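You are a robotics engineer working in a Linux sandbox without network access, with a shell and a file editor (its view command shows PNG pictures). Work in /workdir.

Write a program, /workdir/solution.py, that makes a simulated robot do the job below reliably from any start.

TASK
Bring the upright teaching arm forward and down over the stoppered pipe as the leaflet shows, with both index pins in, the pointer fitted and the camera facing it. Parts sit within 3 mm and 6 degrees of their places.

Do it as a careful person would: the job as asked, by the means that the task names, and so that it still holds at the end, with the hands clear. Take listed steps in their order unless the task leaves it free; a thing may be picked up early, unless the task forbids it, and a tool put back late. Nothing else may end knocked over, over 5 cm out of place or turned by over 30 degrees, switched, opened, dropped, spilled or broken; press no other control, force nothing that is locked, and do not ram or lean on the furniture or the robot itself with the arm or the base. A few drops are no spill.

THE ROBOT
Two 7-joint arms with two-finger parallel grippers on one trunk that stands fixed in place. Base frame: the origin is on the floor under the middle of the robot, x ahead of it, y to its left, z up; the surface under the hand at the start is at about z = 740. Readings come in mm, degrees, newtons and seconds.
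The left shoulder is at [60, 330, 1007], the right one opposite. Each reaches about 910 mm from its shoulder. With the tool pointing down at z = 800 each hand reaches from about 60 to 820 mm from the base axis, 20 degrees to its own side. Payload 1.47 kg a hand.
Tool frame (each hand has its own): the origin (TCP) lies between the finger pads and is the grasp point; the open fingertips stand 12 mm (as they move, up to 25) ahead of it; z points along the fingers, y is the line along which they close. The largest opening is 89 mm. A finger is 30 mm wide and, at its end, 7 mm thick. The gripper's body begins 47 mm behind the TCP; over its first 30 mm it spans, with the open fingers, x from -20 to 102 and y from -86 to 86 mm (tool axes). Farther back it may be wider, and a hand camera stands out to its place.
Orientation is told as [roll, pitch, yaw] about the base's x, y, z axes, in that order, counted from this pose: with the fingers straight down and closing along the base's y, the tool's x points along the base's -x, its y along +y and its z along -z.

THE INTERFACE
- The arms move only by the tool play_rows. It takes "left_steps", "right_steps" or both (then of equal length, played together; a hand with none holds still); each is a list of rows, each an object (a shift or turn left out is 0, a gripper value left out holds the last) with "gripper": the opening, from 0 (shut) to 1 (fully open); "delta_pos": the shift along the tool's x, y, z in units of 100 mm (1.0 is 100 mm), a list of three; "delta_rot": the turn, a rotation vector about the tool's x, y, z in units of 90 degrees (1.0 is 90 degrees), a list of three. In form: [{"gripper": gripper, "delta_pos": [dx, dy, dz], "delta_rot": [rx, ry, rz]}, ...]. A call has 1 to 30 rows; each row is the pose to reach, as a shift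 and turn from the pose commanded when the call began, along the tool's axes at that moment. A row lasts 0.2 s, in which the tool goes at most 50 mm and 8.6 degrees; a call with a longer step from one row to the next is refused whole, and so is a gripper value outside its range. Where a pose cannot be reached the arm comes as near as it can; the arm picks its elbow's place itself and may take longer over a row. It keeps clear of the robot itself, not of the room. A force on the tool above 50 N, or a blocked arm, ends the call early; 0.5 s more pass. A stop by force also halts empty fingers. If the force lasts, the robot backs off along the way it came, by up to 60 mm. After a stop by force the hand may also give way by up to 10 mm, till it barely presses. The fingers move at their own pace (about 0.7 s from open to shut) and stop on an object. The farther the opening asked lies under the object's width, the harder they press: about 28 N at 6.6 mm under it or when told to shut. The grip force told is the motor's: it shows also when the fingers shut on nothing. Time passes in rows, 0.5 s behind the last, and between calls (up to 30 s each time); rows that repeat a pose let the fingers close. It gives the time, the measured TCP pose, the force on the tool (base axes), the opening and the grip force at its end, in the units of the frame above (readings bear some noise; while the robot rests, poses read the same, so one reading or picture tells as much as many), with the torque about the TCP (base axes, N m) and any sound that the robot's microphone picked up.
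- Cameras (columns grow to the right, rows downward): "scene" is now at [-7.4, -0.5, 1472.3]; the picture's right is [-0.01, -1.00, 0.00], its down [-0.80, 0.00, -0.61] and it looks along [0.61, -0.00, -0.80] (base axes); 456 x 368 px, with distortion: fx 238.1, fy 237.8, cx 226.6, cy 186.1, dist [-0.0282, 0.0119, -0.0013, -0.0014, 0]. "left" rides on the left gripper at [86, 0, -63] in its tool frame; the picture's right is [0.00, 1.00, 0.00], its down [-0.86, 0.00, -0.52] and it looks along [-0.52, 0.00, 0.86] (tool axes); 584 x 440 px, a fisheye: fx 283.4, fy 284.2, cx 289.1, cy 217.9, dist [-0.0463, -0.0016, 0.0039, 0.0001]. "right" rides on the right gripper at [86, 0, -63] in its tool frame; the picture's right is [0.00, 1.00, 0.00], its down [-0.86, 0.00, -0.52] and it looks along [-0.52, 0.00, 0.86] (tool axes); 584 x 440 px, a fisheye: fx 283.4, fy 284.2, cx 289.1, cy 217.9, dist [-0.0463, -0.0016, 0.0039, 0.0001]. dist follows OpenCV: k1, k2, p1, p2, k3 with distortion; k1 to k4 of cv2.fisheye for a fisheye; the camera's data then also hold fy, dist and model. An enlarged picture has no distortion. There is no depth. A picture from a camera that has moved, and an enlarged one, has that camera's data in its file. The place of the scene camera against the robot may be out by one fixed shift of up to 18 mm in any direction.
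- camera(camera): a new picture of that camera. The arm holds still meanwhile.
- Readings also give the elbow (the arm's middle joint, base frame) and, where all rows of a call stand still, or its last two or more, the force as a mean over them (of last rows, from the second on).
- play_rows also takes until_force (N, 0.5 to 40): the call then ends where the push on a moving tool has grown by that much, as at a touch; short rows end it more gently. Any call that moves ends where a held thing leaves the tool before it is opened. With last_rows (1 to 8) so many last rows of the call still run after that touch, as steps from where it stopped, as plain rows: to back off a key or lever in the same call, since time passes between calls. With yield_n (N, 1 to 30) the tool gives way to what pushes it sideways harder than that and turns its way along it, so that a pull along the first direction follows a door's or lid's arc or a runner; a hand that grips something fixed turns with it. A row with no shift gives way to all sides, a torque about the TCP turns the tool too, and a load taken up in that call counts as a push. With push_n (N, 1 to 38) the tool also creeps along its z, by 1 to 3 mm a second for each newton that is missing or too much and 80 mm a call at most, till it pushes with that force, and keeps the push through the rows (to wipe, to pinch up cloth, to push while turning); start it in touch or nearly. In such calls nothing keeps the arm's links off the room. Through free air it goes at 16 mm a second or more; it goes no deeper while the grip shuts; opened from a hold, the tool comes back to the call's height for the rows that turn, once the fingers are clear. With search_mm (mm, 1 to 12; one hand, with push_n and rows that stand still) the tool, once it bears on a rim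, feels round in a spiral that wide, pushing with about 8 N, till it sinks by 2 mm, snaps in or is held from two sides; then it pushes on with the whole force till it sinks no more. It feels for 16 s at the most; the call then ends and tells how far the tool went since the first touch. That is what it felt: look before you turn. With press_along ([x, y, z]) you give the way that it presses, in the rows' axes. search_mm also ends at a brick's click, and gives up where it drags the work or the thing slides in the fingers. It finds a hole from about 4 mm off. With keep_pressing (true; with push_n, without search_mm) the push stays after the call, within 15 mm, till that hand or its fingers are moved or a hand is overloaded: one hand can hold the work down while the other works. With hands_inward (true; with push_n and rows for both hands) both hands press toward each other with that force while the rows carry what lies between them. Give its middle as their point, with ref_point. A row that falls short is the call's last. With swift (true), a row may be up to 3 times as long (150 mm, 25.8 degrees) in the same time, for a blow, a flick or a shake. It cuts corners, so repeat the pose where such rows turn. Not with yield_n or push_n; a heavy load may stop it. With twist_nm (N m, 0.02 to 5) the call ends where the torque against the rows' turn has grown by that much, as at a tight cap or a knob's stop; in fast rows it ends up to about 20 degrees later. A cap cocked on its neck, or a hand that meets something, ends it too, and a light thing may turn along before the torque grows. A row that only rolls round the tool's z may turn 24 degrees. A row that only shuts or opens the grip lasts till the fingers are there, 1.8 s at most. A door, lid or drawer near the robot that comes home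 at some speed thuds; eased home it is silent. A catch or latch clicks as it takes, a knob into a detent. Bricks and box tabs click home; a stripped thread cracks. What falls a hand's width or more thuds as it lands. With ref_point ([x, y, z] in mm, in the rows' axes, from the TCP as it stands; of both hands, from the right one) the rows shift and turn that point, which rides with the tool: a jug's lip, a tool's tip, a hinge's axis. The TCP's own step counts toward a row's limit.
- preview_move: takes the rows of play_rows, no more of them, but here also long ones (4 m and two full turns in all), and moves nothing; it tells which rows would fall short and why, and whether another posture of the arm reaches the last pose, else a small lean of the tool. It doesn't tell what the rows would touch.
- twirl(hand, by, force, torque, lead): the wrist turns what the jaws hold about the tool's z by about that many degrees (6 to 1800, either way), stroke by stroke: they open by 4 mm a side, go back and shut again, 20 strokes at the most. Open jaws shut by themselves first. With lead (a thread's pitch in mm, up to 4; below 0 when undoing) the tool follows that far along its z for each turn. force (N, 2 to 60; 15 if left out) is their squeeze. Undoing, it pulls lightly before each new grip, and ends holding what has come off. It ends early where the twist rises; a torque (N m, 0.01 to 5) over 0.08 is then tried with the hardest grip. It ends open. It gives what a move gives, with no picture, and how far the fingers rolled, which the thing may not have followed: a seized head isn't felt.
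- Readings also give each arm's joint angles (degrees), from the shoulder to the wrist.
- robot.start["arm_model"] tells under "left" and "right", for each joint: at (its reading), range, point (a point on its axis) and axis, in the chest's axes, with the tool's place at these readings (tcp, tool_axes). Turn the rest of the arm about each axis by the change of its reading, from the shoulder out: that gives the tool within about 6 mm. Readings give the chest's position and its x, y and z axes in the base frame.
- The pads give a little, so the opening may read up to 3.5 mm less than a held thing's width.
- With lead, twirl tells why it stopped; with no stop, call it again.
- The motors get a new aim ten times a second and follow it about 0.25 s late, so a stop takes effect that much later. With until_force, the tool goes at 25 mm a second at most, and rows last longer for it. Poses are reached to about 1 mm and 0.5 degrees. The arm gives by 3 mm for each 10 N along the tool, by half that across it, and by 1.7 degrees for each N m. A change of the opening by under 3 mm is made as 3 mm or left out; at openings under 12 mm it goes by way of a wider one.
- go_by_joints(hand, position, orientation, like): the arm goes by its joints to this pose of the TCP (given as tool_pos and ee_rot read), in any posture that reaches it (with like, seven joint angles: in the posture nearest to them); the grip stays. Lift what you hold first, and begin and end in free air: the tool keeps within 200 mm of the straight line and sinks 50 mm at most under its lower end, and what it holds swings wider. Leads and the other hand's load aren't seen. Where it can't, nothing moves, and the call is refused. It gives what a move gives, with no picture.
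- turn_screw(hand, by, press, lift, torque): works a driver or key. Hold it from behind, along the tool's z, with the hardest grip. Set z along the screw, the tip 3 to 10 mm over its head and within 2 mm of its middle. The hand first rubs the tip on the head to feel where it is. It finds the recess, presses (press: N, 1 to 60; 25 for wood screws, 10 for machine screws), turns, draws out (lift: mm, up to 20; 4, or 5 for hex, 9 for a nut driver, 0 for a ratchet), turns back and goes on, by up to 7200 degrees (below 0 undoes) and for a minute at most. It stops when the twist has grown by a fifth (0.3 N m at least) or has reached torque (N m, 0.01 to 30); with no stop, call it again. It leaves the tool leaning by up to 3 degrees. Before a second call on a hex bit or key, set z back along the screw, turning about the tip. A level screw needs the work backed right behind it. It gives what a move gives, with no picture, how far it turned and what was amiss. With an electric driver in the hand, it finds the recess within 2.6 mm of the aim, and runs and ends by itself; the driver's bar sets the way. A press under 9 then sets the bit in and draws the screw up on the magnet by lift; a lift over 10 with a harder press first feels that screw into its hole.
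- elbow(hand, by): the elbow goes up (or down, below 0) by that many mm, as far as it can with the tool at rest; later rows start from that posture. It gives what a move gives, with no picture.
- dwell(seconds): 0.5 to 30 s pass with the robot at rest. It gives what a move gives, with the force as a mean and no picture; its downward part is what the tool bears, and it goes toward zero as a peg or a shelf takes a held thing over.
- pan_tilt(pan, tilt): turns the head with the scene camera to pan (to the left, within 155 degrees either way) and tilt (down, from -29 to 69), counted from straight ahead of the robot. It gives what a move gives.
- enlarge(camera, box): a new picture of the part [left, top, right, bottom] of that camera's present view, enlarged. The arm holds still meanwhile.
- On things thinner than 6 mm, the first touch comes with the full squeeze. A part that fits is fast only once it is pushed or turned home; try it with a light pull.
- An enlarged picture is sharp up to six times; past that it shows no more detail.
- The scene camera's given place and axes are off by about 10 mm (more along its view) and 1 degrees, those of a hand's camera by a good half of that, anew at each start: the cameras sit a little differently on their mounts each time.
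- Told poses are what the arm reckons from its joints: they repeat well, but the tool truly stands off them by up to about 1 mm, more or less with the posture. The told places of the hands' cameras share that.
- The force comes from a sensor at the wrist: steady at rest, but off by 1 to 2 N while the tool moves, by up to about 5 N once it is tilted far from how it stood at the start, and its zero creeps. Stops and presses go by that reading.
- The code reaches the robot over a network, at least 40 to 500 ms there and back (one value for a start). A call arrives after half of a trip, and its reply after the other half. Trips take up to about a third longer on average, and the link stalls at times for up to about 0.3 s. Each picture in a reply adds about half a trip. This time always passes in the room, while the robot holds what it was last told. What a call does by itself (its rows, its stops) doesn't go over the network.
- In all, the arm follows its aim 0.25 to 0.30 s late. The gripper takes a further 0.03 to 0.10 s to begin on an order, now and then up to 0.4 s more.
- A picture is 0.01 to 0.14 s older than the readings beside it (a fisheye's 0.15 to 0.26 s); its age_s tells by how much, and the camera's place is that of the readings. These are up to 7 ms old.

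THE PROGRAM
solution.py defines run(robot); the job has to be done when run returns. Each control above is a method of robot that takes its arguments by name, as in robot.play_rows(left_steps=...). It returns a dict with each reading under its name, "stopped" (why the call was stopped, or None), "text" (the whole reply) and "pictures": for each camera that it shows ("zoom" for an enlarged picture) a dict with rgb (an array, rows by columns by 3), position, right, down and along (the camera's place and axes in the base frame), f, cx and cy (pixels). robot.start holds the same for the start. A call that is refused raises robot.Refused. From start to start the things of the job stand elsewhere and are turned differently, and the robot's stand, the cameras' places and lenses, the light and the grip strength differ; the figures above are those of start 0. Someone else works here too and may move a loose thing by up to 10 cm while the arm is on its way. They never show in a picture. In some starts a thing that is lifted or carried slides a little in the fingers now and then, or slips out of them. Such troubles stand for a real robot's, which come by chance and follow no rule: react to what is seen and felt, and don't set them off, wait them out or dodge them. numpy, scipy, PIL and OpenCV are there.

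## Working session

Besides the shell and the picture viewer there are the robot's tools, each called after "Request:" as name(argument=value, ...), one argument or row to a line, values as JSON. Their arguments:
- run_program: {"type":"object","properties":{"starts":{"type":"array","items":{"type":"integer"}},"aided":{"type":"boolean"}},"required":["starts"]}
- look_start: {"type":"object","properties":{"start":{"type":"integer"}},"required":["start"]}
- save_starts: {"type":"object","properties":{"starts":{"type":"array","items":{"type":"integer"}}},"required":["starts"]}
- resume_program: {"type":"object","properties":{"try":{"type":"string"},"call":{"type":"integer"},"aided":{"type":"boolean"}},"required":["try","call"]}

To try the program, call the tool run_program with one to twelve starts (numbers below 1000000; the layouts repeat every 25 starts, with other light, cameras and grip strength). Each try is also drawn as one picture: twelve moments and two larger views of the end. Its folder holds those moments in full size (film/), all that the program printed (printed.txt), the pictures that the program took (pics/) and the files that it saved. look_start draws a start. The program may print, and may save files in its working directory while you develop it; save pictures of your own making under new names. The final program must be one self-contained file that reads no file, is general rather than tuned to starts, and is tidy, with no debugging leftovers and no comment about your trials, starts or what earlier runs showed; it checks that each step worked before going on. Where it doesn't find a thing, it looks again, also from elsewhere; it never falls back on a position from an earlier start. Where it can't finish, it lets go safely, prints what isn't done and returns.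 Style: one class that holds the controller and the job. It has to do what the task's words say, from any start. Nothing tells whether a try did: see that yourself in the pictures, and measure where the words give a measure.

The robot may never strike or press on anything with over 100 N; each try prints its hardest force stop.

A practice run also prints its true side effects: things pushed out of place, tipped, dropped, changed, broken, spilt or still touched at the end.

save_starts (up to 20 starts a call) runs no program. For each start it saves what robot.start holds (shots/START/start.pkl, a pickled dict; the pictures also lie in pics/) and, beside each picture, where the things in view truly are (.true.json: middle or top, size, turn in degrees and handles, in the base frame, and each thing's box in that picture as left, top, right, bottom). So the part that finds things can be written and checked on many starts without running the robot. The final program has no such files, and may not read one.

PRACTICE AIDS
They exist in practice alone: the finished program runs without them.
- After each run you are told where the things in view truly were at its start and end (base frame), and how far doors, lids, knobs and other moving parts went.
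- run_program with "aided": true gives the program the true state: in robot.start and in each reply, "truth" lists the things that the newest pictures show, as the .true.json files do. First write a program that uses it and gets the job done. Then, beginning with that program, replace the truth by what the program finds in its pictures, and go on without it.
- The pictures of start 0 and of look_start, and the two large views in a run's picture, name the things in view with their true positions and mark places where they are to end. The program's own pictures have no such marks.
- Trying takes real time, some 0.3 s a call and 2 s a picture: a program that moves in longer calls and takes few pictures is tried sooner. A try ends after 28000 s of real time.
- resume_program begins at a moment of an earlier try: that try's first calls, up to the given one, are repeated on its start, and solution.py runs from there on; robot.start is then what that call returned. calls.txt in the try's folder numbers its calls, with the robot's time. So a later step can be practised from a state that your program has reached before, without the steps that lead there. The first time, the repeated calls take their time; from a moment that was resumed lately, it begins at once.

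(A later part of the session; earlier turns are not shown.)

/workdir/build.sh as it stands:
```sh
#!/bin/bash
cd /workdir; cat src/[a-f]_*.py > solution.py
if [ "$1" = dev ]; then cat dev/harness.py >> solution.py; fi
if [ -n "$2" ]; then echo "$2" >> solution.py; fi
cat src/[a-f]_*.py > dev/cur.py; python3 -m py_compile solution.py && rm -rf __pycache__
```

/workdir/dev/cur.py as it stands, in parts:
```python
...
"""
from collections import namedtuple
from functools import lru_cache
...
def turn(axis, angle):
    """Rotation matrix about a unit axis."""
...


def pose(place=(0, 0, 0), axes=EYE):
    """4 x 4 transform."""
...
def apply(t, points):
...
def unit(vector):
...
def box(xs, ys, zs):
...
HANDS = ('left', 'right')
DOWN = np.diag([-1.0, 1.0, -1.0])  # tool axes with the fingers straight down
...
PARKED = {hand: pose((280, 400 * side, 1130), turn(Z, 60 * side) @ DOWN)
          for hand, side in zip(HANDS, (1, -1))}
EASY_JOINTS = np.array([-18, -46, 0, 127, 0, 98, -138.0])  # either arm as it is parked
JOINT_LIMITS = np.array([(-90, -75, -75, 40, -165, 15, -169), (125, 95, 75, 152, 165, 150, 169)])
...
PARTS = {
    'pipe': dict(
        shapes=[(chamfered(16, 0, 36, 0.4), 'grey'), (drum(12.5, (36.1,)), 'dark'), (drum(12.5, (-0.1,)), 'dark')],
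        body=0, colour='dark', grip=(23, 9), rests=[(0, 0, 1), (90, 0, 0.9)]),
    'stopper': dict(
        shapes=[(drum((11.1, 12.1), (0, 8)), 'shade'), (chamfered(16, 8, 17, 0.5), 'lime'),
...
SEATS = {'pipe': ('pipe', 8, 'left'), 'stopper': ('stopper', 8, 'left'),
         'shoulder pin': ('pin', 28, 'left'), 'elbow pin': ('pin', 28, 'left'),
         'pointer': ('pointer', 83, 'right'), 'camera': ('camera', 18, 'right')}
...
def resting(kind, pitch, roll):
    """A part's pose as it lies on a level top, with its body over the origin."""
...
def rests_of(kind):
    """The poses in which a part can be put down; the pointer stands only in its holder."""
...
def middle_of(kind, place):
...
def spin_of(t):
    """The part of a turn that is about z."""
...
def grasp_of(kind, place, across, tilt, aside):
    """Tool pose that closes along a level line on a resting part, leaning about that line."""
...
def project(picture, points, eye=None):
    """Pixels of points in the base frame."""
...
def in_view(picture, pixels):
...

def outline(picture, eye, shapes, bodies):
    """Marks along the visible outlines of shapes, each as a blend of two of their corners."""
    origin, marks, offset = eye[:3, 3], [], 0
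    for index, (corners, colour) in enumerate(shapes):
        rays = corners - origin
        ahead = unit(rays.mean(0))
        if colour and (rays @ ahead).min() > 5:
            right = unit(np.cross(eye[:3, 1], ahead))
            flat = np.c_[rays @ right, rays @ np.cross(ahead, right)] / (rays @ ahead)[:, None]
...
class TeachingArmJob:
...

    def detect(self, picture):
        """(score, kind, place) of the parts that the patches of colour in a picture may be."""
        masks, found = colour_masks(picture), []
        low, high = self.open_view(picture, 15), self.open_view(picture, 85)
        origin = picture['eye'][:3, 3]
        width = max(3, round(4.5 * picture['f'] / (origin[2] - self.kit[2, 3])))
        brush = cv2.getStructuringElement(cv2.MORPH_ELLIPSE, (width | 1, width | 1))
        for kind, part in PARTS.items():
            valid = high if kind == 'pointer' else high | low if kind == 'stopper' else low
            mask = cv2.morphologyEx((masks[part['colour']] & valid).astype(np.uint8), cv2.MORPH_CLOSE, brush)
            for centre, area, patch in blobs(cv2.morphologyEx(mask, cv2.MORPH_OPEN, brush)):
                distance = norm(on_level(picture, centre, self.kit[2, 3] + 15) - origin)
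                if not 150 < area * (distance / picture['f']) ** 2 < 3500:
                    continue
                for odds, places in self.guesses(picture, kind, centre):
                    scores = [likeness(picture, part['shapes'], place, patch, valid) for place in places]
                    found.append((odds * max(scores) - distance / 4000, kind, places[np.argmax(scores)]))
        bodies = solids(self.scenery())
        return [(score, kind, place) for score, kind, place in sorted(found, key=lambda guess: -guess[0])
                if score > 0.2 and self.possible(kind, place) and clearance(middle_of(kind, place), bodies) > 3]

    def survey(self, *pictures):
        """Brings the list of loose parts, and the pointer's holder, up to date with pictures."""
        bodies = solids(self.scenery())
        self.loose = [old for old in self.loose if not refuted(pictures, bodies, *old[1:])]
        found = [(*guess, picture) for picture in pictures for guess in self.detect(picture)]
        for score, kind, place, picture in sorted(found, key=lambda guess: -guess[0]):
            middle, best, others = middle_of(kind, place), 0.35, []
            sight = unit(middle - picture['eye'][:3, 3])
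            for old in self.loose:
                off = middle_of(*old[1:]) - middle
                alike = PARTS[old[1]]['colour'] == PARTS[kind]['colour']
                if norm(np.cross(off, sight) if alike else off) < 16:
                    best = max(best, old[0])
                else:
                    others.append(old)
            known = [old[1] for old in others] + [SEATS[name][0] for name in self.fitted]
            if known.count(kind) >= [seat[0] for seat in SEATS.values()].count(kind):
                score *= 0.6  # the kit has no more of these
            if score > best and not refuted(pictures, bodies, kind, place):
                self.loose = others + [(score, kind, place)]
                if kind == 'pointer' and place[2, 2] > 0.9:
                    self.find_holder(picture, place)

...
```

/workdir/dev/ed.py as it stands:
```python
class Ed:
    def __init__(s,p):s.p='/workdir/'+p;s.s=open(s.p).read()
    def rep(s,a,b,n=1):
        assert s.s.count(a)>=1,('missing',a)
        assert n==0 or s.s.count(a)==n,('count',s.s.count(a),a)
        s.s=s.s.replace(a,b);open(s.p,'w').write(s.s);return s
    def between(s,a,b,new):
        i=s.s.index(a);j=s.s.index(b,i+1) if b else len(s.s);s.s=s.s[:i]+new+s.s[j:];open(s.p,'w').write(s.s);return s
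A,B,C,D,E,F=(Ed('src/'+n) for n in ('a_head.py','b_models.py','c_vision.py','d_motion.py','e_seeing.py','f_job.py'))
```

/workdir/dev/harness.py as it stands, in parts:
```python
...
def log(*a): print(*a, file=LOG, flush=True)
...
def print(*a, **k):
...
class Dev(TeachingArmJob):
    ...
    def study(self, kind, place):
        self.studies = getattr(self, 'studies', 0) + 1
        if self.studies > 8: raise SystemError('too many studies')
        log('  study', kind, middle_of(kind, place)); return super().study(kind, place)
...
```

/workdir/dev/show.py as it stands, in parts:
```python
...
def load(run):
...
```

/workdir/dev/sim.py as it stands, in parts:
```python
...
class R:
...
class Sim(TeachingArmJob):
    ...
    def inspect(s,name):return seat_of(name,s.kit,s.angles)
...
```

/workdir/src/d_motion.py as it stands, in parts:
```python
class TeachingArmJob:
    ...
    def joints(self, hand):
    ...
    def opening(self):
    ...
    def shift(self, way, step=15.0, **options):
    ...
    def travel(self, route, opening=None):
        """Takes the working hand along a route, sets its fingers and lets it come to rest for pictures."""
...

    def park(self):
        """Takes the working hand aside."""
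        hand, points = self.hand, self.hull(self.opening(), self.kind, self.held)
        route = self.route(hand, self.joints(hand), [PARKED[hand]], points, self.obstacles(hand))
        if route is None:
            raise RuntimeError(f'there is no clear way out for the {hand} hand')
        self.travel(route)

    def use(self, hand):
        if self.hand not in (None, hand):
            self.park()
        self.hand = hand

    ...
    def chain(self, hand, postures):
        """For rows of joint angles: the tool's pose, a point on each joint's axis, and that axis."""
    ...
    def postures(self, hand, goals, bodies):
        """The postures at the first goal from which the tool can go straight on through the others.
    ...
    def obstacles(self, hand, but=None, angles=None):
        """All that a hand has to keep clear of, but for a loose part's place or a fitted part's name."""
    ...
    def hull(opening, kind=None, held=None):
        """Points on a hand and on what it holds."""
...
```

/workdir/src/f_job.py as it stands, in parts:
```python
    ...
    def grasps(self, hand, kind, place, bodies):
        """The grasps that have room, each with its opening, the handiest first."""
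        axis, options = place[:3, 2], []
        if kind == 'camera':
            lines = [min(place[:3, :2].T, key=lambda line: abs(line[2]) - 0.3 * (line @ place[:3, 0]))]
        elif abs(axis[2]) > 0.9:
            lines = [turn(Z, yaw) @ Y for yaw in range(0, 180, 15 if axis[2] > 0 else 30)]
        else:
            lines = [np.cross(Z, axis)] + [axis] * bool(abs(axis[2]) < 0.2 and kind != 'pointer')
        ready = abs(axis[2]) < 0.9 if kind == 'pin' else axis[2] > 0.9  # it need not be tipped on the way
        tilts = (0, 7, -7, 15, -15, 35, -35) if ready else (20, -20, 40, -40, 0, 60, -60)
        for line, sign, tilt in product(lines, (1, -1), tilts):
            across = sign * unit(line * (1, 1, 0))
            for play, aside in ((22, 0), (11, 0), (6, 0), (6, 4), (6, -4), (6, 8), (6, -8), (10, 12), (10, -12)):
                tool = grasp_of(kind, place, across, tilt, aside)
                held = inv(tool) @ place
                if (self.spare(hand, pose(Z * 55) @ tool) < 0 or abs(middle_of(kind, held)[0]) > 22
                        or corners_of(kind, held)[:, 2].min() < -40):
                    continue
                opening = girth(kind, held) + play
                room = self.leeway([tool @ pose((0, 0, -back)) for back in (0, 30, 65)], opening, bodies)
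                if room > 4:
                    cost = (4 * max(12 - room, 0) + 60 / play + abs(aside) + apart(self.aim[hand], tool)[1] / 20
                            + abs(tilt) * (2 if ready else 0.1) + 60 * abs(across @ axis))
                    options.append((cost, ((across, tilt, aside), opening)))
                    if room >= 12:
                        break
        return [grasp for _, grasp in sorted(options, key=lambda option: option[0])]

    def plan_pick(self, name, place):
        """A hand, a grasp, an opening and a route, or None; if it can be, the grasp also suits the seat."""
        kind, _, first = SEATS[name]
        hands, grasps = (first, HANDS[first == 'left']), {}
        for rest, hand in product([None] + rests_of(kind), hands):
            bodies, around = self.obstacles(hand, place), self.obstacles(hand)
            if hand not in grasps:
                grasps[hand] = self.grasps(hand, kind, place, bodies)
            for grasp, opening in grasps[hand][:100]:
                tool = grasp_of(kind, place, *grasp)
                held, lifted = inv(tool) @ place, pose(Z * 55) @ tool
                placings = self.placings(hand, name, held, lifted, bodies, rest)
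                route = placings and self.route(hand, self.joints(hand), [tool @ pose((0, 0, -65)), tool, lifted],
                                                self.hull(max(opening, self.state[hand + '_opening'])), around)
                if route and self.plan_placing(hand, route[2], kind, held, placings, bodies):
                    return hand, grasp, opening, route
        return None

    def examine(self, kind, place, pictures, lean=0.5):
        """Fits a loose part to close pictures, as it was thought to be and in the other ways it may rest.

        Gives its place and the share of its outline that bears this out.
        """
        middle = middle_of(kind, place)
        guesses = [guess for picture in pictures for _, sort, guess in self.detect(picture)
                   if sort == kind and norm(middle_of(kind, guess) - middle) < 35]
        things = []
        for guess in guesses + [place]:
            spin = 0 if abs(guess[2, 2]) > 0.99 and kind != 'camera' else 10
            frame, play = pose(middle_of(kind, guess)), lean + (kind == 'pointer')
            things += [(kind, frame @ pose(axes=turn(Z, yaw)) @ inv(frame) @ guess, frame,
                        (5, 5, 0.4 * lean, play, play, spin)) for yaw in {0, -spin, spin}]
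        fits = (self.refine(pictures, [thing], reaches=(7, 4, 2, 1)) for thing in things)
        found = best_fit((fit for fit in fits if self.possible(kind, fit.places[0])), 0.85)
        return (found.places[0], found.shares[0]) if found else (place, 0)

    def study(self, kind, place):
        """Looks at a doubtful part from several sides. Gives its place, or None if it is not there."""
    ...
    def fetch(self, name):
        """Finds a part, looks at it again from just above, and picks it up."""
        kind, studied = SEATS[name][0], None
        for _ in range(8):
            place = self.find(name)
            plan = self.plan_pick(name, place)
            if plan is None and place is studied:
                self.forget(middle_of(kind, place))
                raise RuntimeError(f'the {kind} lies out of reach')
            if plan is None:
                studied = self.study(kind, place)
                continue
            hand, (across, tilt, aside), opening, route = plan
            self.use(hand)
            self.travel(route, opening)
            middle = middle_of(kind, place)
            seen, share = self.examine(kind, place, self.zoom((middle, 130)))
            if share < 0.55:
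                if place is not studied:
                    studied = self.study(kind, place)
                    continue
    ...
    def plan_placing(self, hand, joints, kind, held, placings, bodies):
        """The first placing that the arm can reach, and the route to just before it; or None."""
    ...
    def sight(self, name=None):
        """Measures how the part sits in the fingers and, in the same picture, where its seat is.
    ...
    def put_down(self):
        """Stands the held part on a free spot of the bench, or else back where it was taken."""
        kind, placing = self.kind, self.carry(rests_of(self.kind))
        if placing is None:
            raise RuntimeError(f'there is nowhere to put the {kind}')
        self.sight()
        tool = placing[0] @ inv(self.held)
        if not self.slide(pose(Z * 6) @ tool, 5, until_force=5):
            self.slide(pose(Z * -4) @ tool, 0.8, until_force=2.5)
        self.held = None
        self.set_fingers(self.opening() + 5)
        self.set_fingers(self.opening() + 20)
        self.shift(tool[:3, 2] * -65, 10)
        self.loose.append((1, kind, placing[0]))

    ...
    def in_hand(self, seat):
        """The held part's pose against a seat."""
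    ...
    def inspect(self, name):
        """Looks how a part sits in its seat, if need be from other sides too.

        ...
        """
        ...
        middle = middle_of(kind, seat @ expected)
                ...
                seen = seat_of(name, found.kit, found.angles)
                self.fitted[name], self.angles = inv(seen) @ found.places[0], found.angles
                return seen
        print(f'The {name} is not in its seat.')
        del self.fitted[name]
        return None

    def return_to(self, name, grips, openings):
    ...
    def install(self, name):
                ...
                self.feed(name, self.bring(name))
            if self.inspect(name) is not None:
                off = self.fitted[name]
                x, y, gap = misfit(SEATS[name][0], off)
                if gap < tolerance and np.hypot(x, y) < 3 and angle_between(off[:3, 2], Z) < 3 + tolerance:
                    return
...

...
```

```bash
cd /workdir; python3 - <<'X'
exec(open('dev/ed.py').read())
C.rep("def outline(picture",'''def reversed_camera(pictures, place):
    """Whether the pictures show the mast camera's lenses on the other side than this place has them."""
    votes = 0
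    for picture in pictures:
        facing = unit(picture['eye'][:3, 3] - middle_of('camera', place)) @ place[:3, 1]
        side, levels = np.sign(facing), []
        for xs, y in (((-15, -13, -11, 11, 13, 15), 12.8), ((-3, 0, 3), 11)):  # on the lenses, and between
            pixels = project(picture, apply(place, box(xs, (y * side,), (58, 60, 62))))
            if abs(facing) > 0.15 and in_view(picture, pixels).all():
                columns, rows = pixels.round().astype(int).T
                levels.append(np.log(np.median(picture['soft'][rows, columns], 0) + 12) @ (-1, 2, 0))
        if len(levels) == 2:
            votes += facing * np.sign(levels[0] - levels[1] - 0.35)
    return votes < 0


def outline(picture''')
F.rep("""        return (found.places[0], found.shares[0]) if found else (place, 0)
""","""        if found is None:
            return place, 0
        reverse = kind == 'camera' and reversed_camera(pictures, found.places[0])
        return found.places[0] @ pose(axes=turn(Z, 180 * reverse)), found.shares[0]
""")
F.rep("""                self.fitted[name], self.angles = inv(seen) @ found.places[0], found.angles
                return seen
""","""                self.fitted[name], self.angles = inv(seen) @ found.places[0], found.angles
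                if kind != 'camera' or not reversed_camera(pictures, found.places[0]):
                    return seen
                self.loose.append((1, kind, found.places[0] @ pose(axes=turn(Z, 180))))
                break
""")
F.rep("print(f'The {name} is not in its seat.')","print(f'The {name} is not in its seat as it should be.')")
E.rep("""        for kind, part in PARTS.items():
""","""        for kind in self.wanted():
            part = PARTS[kind]
""")
E.rep("    def detect(self",'''    def wanted(self):
        """The kinds of the parts that are not fitted yet, each with their number."""
        return Counter(kind for name, (kind, _, _) in SEATS.items() if name not in self.fitted)

    def detect(self''')
A.rep("from collections import namedtuple","from collections import Counter, namedtuple")
E.rep("""            known = [old[1] for old in others] + [SEATS[name][0] for name in self.fitted]
            if known.count(kind) >= [seat[0] for seat in SEATS.values()].count(kind):
""","""            if [old[1] for old in others].count(kind) >= self.wanted()[kind]:
""")
F.rep("""            if self.inspect(name) is not None:
                off = self.fitted[name]
""","""            if self.inspect(name) is not None:
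                self.loose = [old for old in self.loose if old[1] in self.wanted()]
                off = self.fitted[name]
""")
X
./build.sh; grep -n "#24[0-3] " runs/030_start54/log.txt | sed -E 's/ +/ /g' | cut -c1-150; grep -n "#15[0-1] \|#14[0-9] " runs/030_start30/log.txt | sed -E 's/ +/ /g' | cut -c1-150
cat > dev/state.py <<'X'
exec(open('/workdir/dev/sim.py').read().split("def go2")[0])
def restore(run,key,hand,J,opening):
    d=pickle.load(open(glob.glob(f'/workdir/runs/{run}*/dev.pkl')[0],'rb'));j=Sim.__new__(Sim);j.__dict__.update(d['states'][key]);j.robot=R();j.troubles=(RuntimeError,R.Refused)
    j.notes=[];j.cpu=0;j.t0=0;j.bad=[];j.hand=hand;j.state[hand+'_joint angles']=np.array(J,float);j.state[hand+'_opening']=opening
    t=j.chain(hand,np.array([J],float))[0][0];j.state[hand+'_tool_pos']=t[:3,3];j.state[hand+'_ee_rot']=Rotation.from_matrix(t[:3,:3]@DOWN).as_euler('xyz',degrees=True);j.aim[hand]=t;j.cmd=dict(j.aim);return j
X
```

```text
305: #240 t468 pl l 16 {'until_force': 5} [387. 16.7 775.3] [-71. 44. -3.] F [-0.3 0.6 0.1] op 16.8 J [-62, 95, 63, 135, -24, 28, -141] stopped in row
306: #241 t469 pl l 1 [387.1 16.2 776.1] [-71. 44. -2.] F [-0.7 0. 2.8] op 20.8 J [-62, 94, 63, 135, -24, 28, -141] 
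307: #242 t471 pl l 1 [387.8 13.8 779.8] [-70. 44. -2.] F [ 2.6 -4.8 10.4] op 38.8 J [-62, 94, 64, 135, -24, 28, -140] 
308: #243 t473 pl l 8 [390.7 67.1 777.7] [-70. 46. -1.] F [ -7.9 -15. 29.2] op 36.9 J [-70, 92, 63, 136, -22, 35, -141] 
145: #140 t276 go l 0 [ 280.1 400.1 1129.8] [ 0. 0. 60.] F [-0.3 -0.3 0.4] op 88.8 J [1, -47, -10, 127, -7, 99, -127] dJ1 
149: #142 t279 go r 0 [ 355.7 -265.5 1096. ] [ -1. 6. -32.] F [-0.2 0.4 0.2] op 88.8 J [24, -30, -10, 123, -2, 92, -133] dJ1 
150: #143 t281 go r 0 [ 350.7 -100.3 1037.4] [ 0. 11. -5.] F [-0.1 0.9 -0.1] op 88.8 J [44, -14, -9, 119, 5, 84, -141] dJ1 
157: #146 t311 go r 0 [294.3 -96.6 939.4] [ 0. 6. -0.] F [0.2 0.5 0.2] op 88.8 J [53, -22, -10, 143, 0, 64, -136] dJ0 
164: #149 t341 go r 0 [238.1 -93. 939.6] [ 0. 6. -0.] F [-0.1 0.7 0.4] op 88.8 J [60, -31, -10, 149, 0, 65, -128] dJ0 
```

```bash
cd /workdir; python3 - <<'X'
exec(open('dev/ed.py').read())
F.rep("""        self.sight()
        tool = placing[0] @ inv(self.held)
""","""        self.sight()
        spin = EYE if kind == 'camera' else spin_of(self.in_hand(placing[0]))
        tool = placing[0] @ pose(axes=spin) @ inv(self.held)
""")
D.between("    def park(self):","    def use(self",'''    def park(self):
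        """Takes the working hand aside; if it is hemmed in, it first feels its way back and up."""
        hand, points = self.hand, self.hull(self.opening(), self.kind, self.held)
        for way in (None, self.aim[hand][:3, 2] * -40, Z * 50, Z * 50):
            if way is not None:
                self.shift(way, 5, until_force=5)
            route = self.route(hand, self.joints(hand), [PARKED[hand]], points, self.obstacles(hand))
            if route:
                return self.travel(route)
        raise RuntimeError(f'there is no clear way out for the {hand} hand')

''')
F.rep("""            if plan is None:
                studied = self.study(kind, place)
""","""            if plan is None:
                self.park()
                studied = self.study(kind, place)
""")
X
./build.sh; cat > /tmp/c.py <<'X'
exec(open('/workdir/dev/state.py').read())
j=restore('030_start30',96,'right',[60,-31,-10,149,0,65,-128],88.8);j.state['left_joint angles']=EASY_JOINTS
for pitch in (0,180):
    place=pose((253,-302,740))@resting('stopper',pitch,0)
    for hand in HANDS:
        b=j.obstacles(hand,place);G=j.grasps(hand,'stopper',place,b);ok=0
        for g,o in G:
            t=grasp_of('stopper',place,*g);P=j.postures(hand,[t@pose((0,0,-65)),t,pose(Z*55)@t],b)
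            if P:
                ok+=1
                if ok<4:print(g,P[0][1],P[0][2])
        print(pitch,hand,len(G),ok)
print(j.state['arm_model']['right']['range'])
X
python3 /tmp/c.py
```

```text
(array([ 1., -0., -0.]), -35, 0) [ 78.  29. -10. 111.  68.  26.  86.] [ 80.  33. -11. 104.  65.  26.  92.]
(array([ 1., -1., -0.]), -35, 0) [ 72.  32. -10. 104.  60.  39.  78.] [ 75.  35. -10.  99.  59.  39.  82.]
(array([ 1., -1., -0.]), -35, 0) [ 79.  41. -25.  92.  63.  59.  67.] [ 82.  42. -24.  89.  63.  57.  71.]
0 left 193 28
0 right 168 0
(array([-0.,  1.,  0.]), 40, 0) [  73.   51.  -25.   76.   62.   75. -122.] [  77.   50.  -24.   77.   63.   73. -120.]
(array([-1.,  1.,  0.]), 40, 0) [  71.   33.  -10.  105.   70.   41. -111.] [  74.   36.  -10.   99.   68.   39. -106.]
(array([-0.,  1.,  0.]), 60, 0) [  78.   73.  -55.   69.  104.  107. -131.] [  85.   68.  -55.   73.  104.  104. -129.]
180 left 87 43
(array([0., 1., 0.]), 60, 0) [ 54.  47. -55. 117.  25. 101. 155.] [ 64.  38. -62. 130.  23.  97. 157.]
(array([ 0.,  1., -0.]), 60, 0) [ 38.  43. -55. 122.  34. 101. 164.] [ 49.  33. -62. 134.  31.  98. 168.]
(array([-0.,  1.,  0.]), 60, 0) [ 73.  46. -55. 120.  16.  94. 148.] [ 82.  37. -63. 133.  12.  90. 149.]
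180 right 141 24
[[-175.0, 175.0], [-116.0, 118.0], [-175.0, 175.0], [-3.0, 181.0], [-175.0, 175.0], [-95.0, 178.0], [-175.0, 175.0]]
```

```bash
cd /workdir; cat runs/0*/log.txt | grep -o "J \[[^]]*\]" | awk -F, '{print int($4)}' | sort -n | uniq -c | tail -8; cat >> /tmp/c.py <<'X'
JOINT_LIMITS[1][3]=162
for pitch in (0,60,180):
  for xy in ((253,-302),(240,300),(230,0),(300,-330)):
    place=pose((*xy,740))@resting('stopper',pitch,0);t0=time.time()
    j.loose=[(1,'stopper',place)];r=j.plan_pick('stopper',place);print(pitch,xy,r and (r[:3],r[3][1][-1]),'%.0fs'%(time.time()-t0))
X
python3 /tmp/c.py | tail -12
```

```text
     31 148
     15 149
     20 150
      5 151
      6 152
      1 153
      1 161
      1 167
0 (253, -302) None 20s
0 (240, 300) None 21s
0 (230, 0) (('left', (array([ 1., -0., -0.]), 7, 0), np.float64(54.0)), array([ 75.,  -1., -10., 140.,  -4.,  47., 158.])) 0s
0 (300, -330) (('left', (array([ 1., -0., -0.]), -35, 0), np.float64(54.0)), array([ 78.,  33., -10., 105.,  65.,  17., 102.])) 2s
60 (253, -302) (('right', (array([ 1.,  0., -0.]), 60, 0), np.float64(54.0)), array([ -72.,    9.,   20.,  153.,   32.,   74., -165.])) 1s
60 (240, 300) (('left', (array([ 1.,  0., -0.]), 60, 0), np.float64(54.0)), array([ 69.,  14., -10., 144., -25.,  79., 167.])) 0s
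60 (230, 0) (('left', (array([ 1.,  0., -0.]), 40, 0), np.float64(54.0)), array([ 81.,  32., -10., 100.,  -7.,  87., 163.])) 0s
60 (300, -330) (('right', (array([ 1.,  0., -0.]), 40, 0), np.float64(54.0)), array([ -28.,   -9.,  -10.,  156.,   33.,   64., -151.])) 1s
180 (253, -302) (('left', (array([-0.,  1.,  0.]), 60, 0), np.float64(53.82470065178475)), array([  55.,   59.,  -10.,   69.,   67.,   84., -130.])) 4s
180 (240, 300) (('left', (array([ 1., -0., -0.]), 60, 0), np.float64(54.0)), array([ 85.,  16., -25., 145., -22.,  76., 164.])) 4s
180 (230, 0) (('left', (array([ 1.,  0., -0.]), 60, 0), np.float64(53.824700651784745)), array([  43.,   67.,   35.,   59.,  -20.,  122., -163.])) 5s
180 (300, -330) (('left', (array([-0.,  1.,  0.]), 60, 0), np.float64(53.82470065178475)), array([  40.,   77.,   20.,   40.,   39.,   83., -114.])) 4s
```

```bash
cd /workdir; python3 - <<'X'
exec(open('dev/ed.py').read())
F.between("    def plan_pick(self","    def examine(self",'''    def plan_pick(self, name, place):
        """A hand, a grasp, an opening and a route, or None; if it can be, the grasp also suits the seat."""
        kind, _, first = SEATS[name]
        hands, grasps = (first, HANDS[first == 'left']), {}
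        for rest, hand in product([None] + rests_of(kind), hands):
            bodies, around = self.obstacles(hand, place), self.obstacles(hand)
            if hand not in grasps:
                grasps[hand] = dict(enumerate(self.grasps(hand, kind, place, bodies)))
            for index, (grasp, opening) in list(grasps[hand].items()):
                tool = grasp_of(kind, place, *grasp)
                held, lifted = inv(tool) @ place, pose(Z * 55) @ tool
                goals = [tool @ pose((0, 0, -65)), tool, lifted]
                if not self.postures(hand, goals, around):
                    del grasps[hand][index]
                    continue
                placings = self.placings(hand, name, held, lifted, bodies, rest)
                points = self.hull(max(opening, self.state[hand + '_opening']))
                route = placings and self.route(hand, self.joints(hand), goals, points, around)
                if route is None:
                    del grasps[hand][index]
                elif route and self.plan_placing(hand, route[2], kind, held, placings, bodies):
                    return hand, grasp, opening, route
        return None

''')
F.rep("(0, 7, -7, 15, -15, 35, -35) if ready","(0, 7, -7, 15, -15, 35, -35, 55, -55) if ready")
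X
./build.sh; sed -i '/^for pitch in (0,180):/,/^print(j.state/d; /^JOINT_LIMITS/d' /tmp/c.py; python3 /tmp/c.py | tail -12
```

```text
0 (253, -302) (('left', (array([ 1., -0., -0.]), -35, 0), np.float64(53.95614511214636)), array([ 64.,  28.,   5., 112.,  59.,  21.,  90.])) 3s
0 (240, 300) (('left', (array([ 1.,  0., -0.]), 55, 0), np.float64(53.95614511214636)), array([ 59.,  12., -10., 141., -20.,  79., 167.])) 2s
0 (230, 0) (('left', (array([ 1., -0., -0.]), 7, 0), np.float64(54.0)), array([ 75.,  -1., -10., 140.,  -4.,  47., 158.])) 1s
0 (300, -330) (('left', (array([ 1., -0., -0.]), -35, 0), np.float64(54.0)), array([ 78.,  33., -10., 105.,  65.,  17., 102.])) 2s
60 (253, -302) (('left', (array([-1., -0.,  0.]), 60, 0), np.float64(54.0)), array([  62.,   26.,    5.,  123.,  142.,   32., -161.])) 1s
60 (240, 300) (('right', (array([ 1.,  0., -0.]), 60, 0), np.float64(54.0)), array([  63.,   26.,    5.,  124.,  144.,   32., -162.])) 1s
60 (230, 0) (('left', (array([ 1.,  0., -0.]), 40, 0), np.float64(54.0)), array([ 81.,  32., -10., 100.,  -7.,  87., 163.])) 0s
60 (300, -330) (('right', (array([ 1.,  0., -0.]), 60, 0), np.float64(54.0)), array([ -53.,   15.,    5.,  142.,   35.,   77., -164.])) 1s
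180 (253, -302) (('left', (array([-0.,  1.,  0.]), 60, 0), np.float64(53.82470065178475)), array([  55.,   59.,  -10.,   69.,   67.,   84., -130.])) 7s
180 (240, 300) (('left', (array([ 1.,  0., -0.]), 60, 0), np.float64(53.824700651784745)), array([ 65.,  24., -25., 131., -10.,  83., 163.])) 5s
180 (230, 0) (('left', (array([ 1.,  0., -0.]), 60, 0), np.float64(53.824700651784745)), array([  43.,   67.,   35.,   59.,  -20.,  122., -163.])) 11s
180 (300, -330) (('left', (array([-0.,  1.,  0.]), 60, 0), np.float64(53.82470065178475)), array([  40.,   77.,   20.,   40.,   39.,   83., -114.])) 7s
```

```bash
cd /workdir; cat > /tmp/d.py <<'X'
exec(open('/workdir/dev/state.py').read())
j=restore('030_start86',255,'left',EASY_JOINTS,88.8);print(j.leaflet_place[:3,3],j.kit[:3,3])
place=pose((722,-10,740),turn(Z,174))@resting('pin',90,0);place=pose(np.array((722,-10,748))-apply(place,(0,0,28)))@place
print(middle_of('pin',place),place[:3,2]);j.loose=[o for o in j.loose if o[1]!='pin']+[(1,'pin',place)]
for h in HANDS:print(h,len(j.grasps(h,'pin',place,j.obstacles(h,place))))
t0=time.time();r=j.plan_pick('elbow pin',place);print(r and r[:3],time.time()-t0)
X
python3 /tmp/d.py; export OMP_NUM_THREADS=1; (time timeout 560 python3 dev/sim_drop.py 0 8) 2>&1 | cut -c1-170
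```

```text
[ 119. -102.    0.] [623. 160. 740.]
[723.   4. 748.] [0. 1. 0.]
left 0
right 0
None 0.831052303314209
pipe/0 p0/0 (15,85) ax[0.0, 0.0] 5s pipe:l-7 | OK 
pipe/1 p90/0 (-132,69) ax[0.0, -1.0] 1s pipe:l60 | OK 
pipe/2 p0/0 (-34,-60) ax[0.0, 0.0] 5s pipe:l-7 | OK 
pipe/3 p0/0 (-37,112) ax[0.0, 0.0] 3s pipe:l0 | OK 
pipe/4 p90/0 (-205,-148) ax[-0.7, -0.7] 1s pipe:l-40at | OK 
pipe/5 p0/0 (-191,-279) ax[0.0, 0.0] 2s pipe:l0 | OK 
pipe/6 p0/0 (-192,110) ax[0.0, 0.0] 1s pipe:l0 | OK 
pipe/7 p90/0 (68,-76) ax[0.6, -0.8] 51s pipe:r40te down pipe:l-20 down pipe:l0 | OK 
stopper/0 p180/0 (-101,-60) ax[0.0, -0.0] 23s stop:l60 down stop:l60 | OK 
stopper/1 p90/0 (32,-123) ax[0.4, 0.9] 3s stop:l0a | OK 
stopper/2 p0/0 (-54,-221) ax[0.0, 0.0] 4s stop:l7 | OK 
stopper/3 p60/0 (-86,115) ax[-0.7, -0.5] 1s stop:l0 | OK 
stopper/4 p90/0 (-182,-271) ax[0.6, 0.8] 1s stop:l-20t | OK 
stopper/5 p180/0 (-21,-75) ax[-0.0, 0.0] 16s stop:l60 down stop:l60 | OK 
stopper/6 p60/0 (-49,-190) ax[-0.9, -0.0] 1s stop:l0 | OK 
stopper/7 p0/0 (-151,-21) ax[0.0, 0.0] 2s stop:l7 | OK 
shoulder pin/0 p90/0 (-183,-31) ax[-1.0, 0.1] 1s shou:l0 | OK 
shoulder pin/1 p90/0 (-60,0) ax[-0.5, -0.9] 1s shou:l-35a | OK 
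shoulder pin/2 p90/0 (-137,-25) ax[0.1, -1.0] 1s shou:l0 | OK 
shoulder pin/3 p90/0 (-179,-17) ax[-0.8, -0.6] 1s shou:l0 | OK 
shoulder pin/4 p90/0 (-141,-169) ax[0.6, 0.8] 1s shou:l0 | OK 
shoulder pin/5 p90/0 (-180,37) ax[-0.9, 0.3] 1s shou:l0 | OK 
shoulder pin/6 p90/0 (-170,-105) ax[-0.9, 0.4] 1s shou:l0 | OK 
shoulder pin/7 p90/0 (-159,20) ax[1.0, -0.2] 1s shou:l7 short11 | OK 
elbow pin/0 p90/0 (-66,-177) ax[0.4, 0.9] 7s elbo:l-7 down elbo:l0 short12.5 | OK 
elbow pin/1 p90/0 (-165,-76) ax[0.8, -0.7] 1s elbo:l0 short12.5 | OK 
elbow pin/2 p90/0 (-115,-148) ax[0.7, 0.8] 2s elbo:l0at short17 | OK 
elbow pin/3 p90/0 (16,-192) ax[-0.9, -0.3] 4s elbo:r-15e down elbo:l0 short12.5 | OK 
elbow pin/4 p90/0 (-91,-37) ax[0.2, -1.0] 4s elbo:l0ae down elbo:l0 short12.5 | OK 
elbow pin/5 p90/0 (-54,23) ax[0.2, -1.0] 3s elbo:l35a down elbo:l0 short12.5 | OK 
elbow pin/6 p90/0 (-13,-77) ax[-1.0, -0.2] 2s elbo:l-35a | OK 
elbow pin/7 p90/0 (-198,-67) ax[-0.2, -1.0] 1s elbo:l0 short12.5 | OK 
pointer/0 p86/0 (-148,-216) ax[0.7, 0.7] 2s poin:r0 | OK 
pointer/1 p86/0 (38,-145) ax[0.7, -0.7] 1s pointer:none study pointer:none | FAIL the pointer lies out of reach 
pointer/2 p86/0 (-2,-224) ax[0.2, 1.0] 4s poin:r40 down poin:r0 | OK 
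pointer/3 p86/0 (-97,-268) ax[0.7, 0.7] 2s poin:r0 | OK 
pointer/4 p86/0 (-159,-317) ax[-0.6, 0.8] 2s poin:r-20 | OK 
pointer/5 p86/0 (-130,-318) ax[-0.4, -0.9] 2s poin:r0 | OK 
pointer/6 p86/0 (-8,-127) ax[0.5, -0.9] 2s pointer:none study pointer:none | FAIL the pointer lies out of reach 
pointer/7 p86/0 (72,-351) ax[-0.9, 0.5] 2s poin:r-20a | OK 
camera/0 p69/270 (-203,-291) ax[0.5, 0.8] 2s came:r0 down came:r0 | OK 
camera/1 p90/0 (-184,-173) ax[-0.8, -0.6] 3s came:l-20 down came:r0 | OK 
camera/2 p180/0 (-123,-214) ax[-0.0, -0.0] 5s came:l-40at down came:r40 down came:r0 | OK 
camera/3 p69/270 (-167,-252) ax[0.8, -0.4] 2s came:r20 down came:r0 | OK 
camera/4 p69/90 (-204,-354) ax[0.8, 0.5] 2s came:r0 down came:r0 | OK 
camera/5 p90/0 (-115,-241) ax[-1.0, 0.1] 2s came:r-20 down came:r0 | OK 
camera/6 p90/0 (79,-306) ax[1.0, -0.3] 4s came:r0 down came:r-20 down came:r0 | OK 
camera/7 p180/0 (-193,-275) ax[-0.0, 0.0] 4s came:l-40at down came:r40 down came:r0 | OK 

real	1m36.680s
user	3m10.357s
sys	0m0.260s
```

```bash
cd /workdir; sed -i 's/self.studies > 8/self.studies > 5/' dev/harness.py; ./build.sh dev "DROPS={'pipe':1,'stopper':1,'shoulder pin':1,'elbow pin':1,'pointer':1,'camera':1}"
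```

```text
(no output)
```

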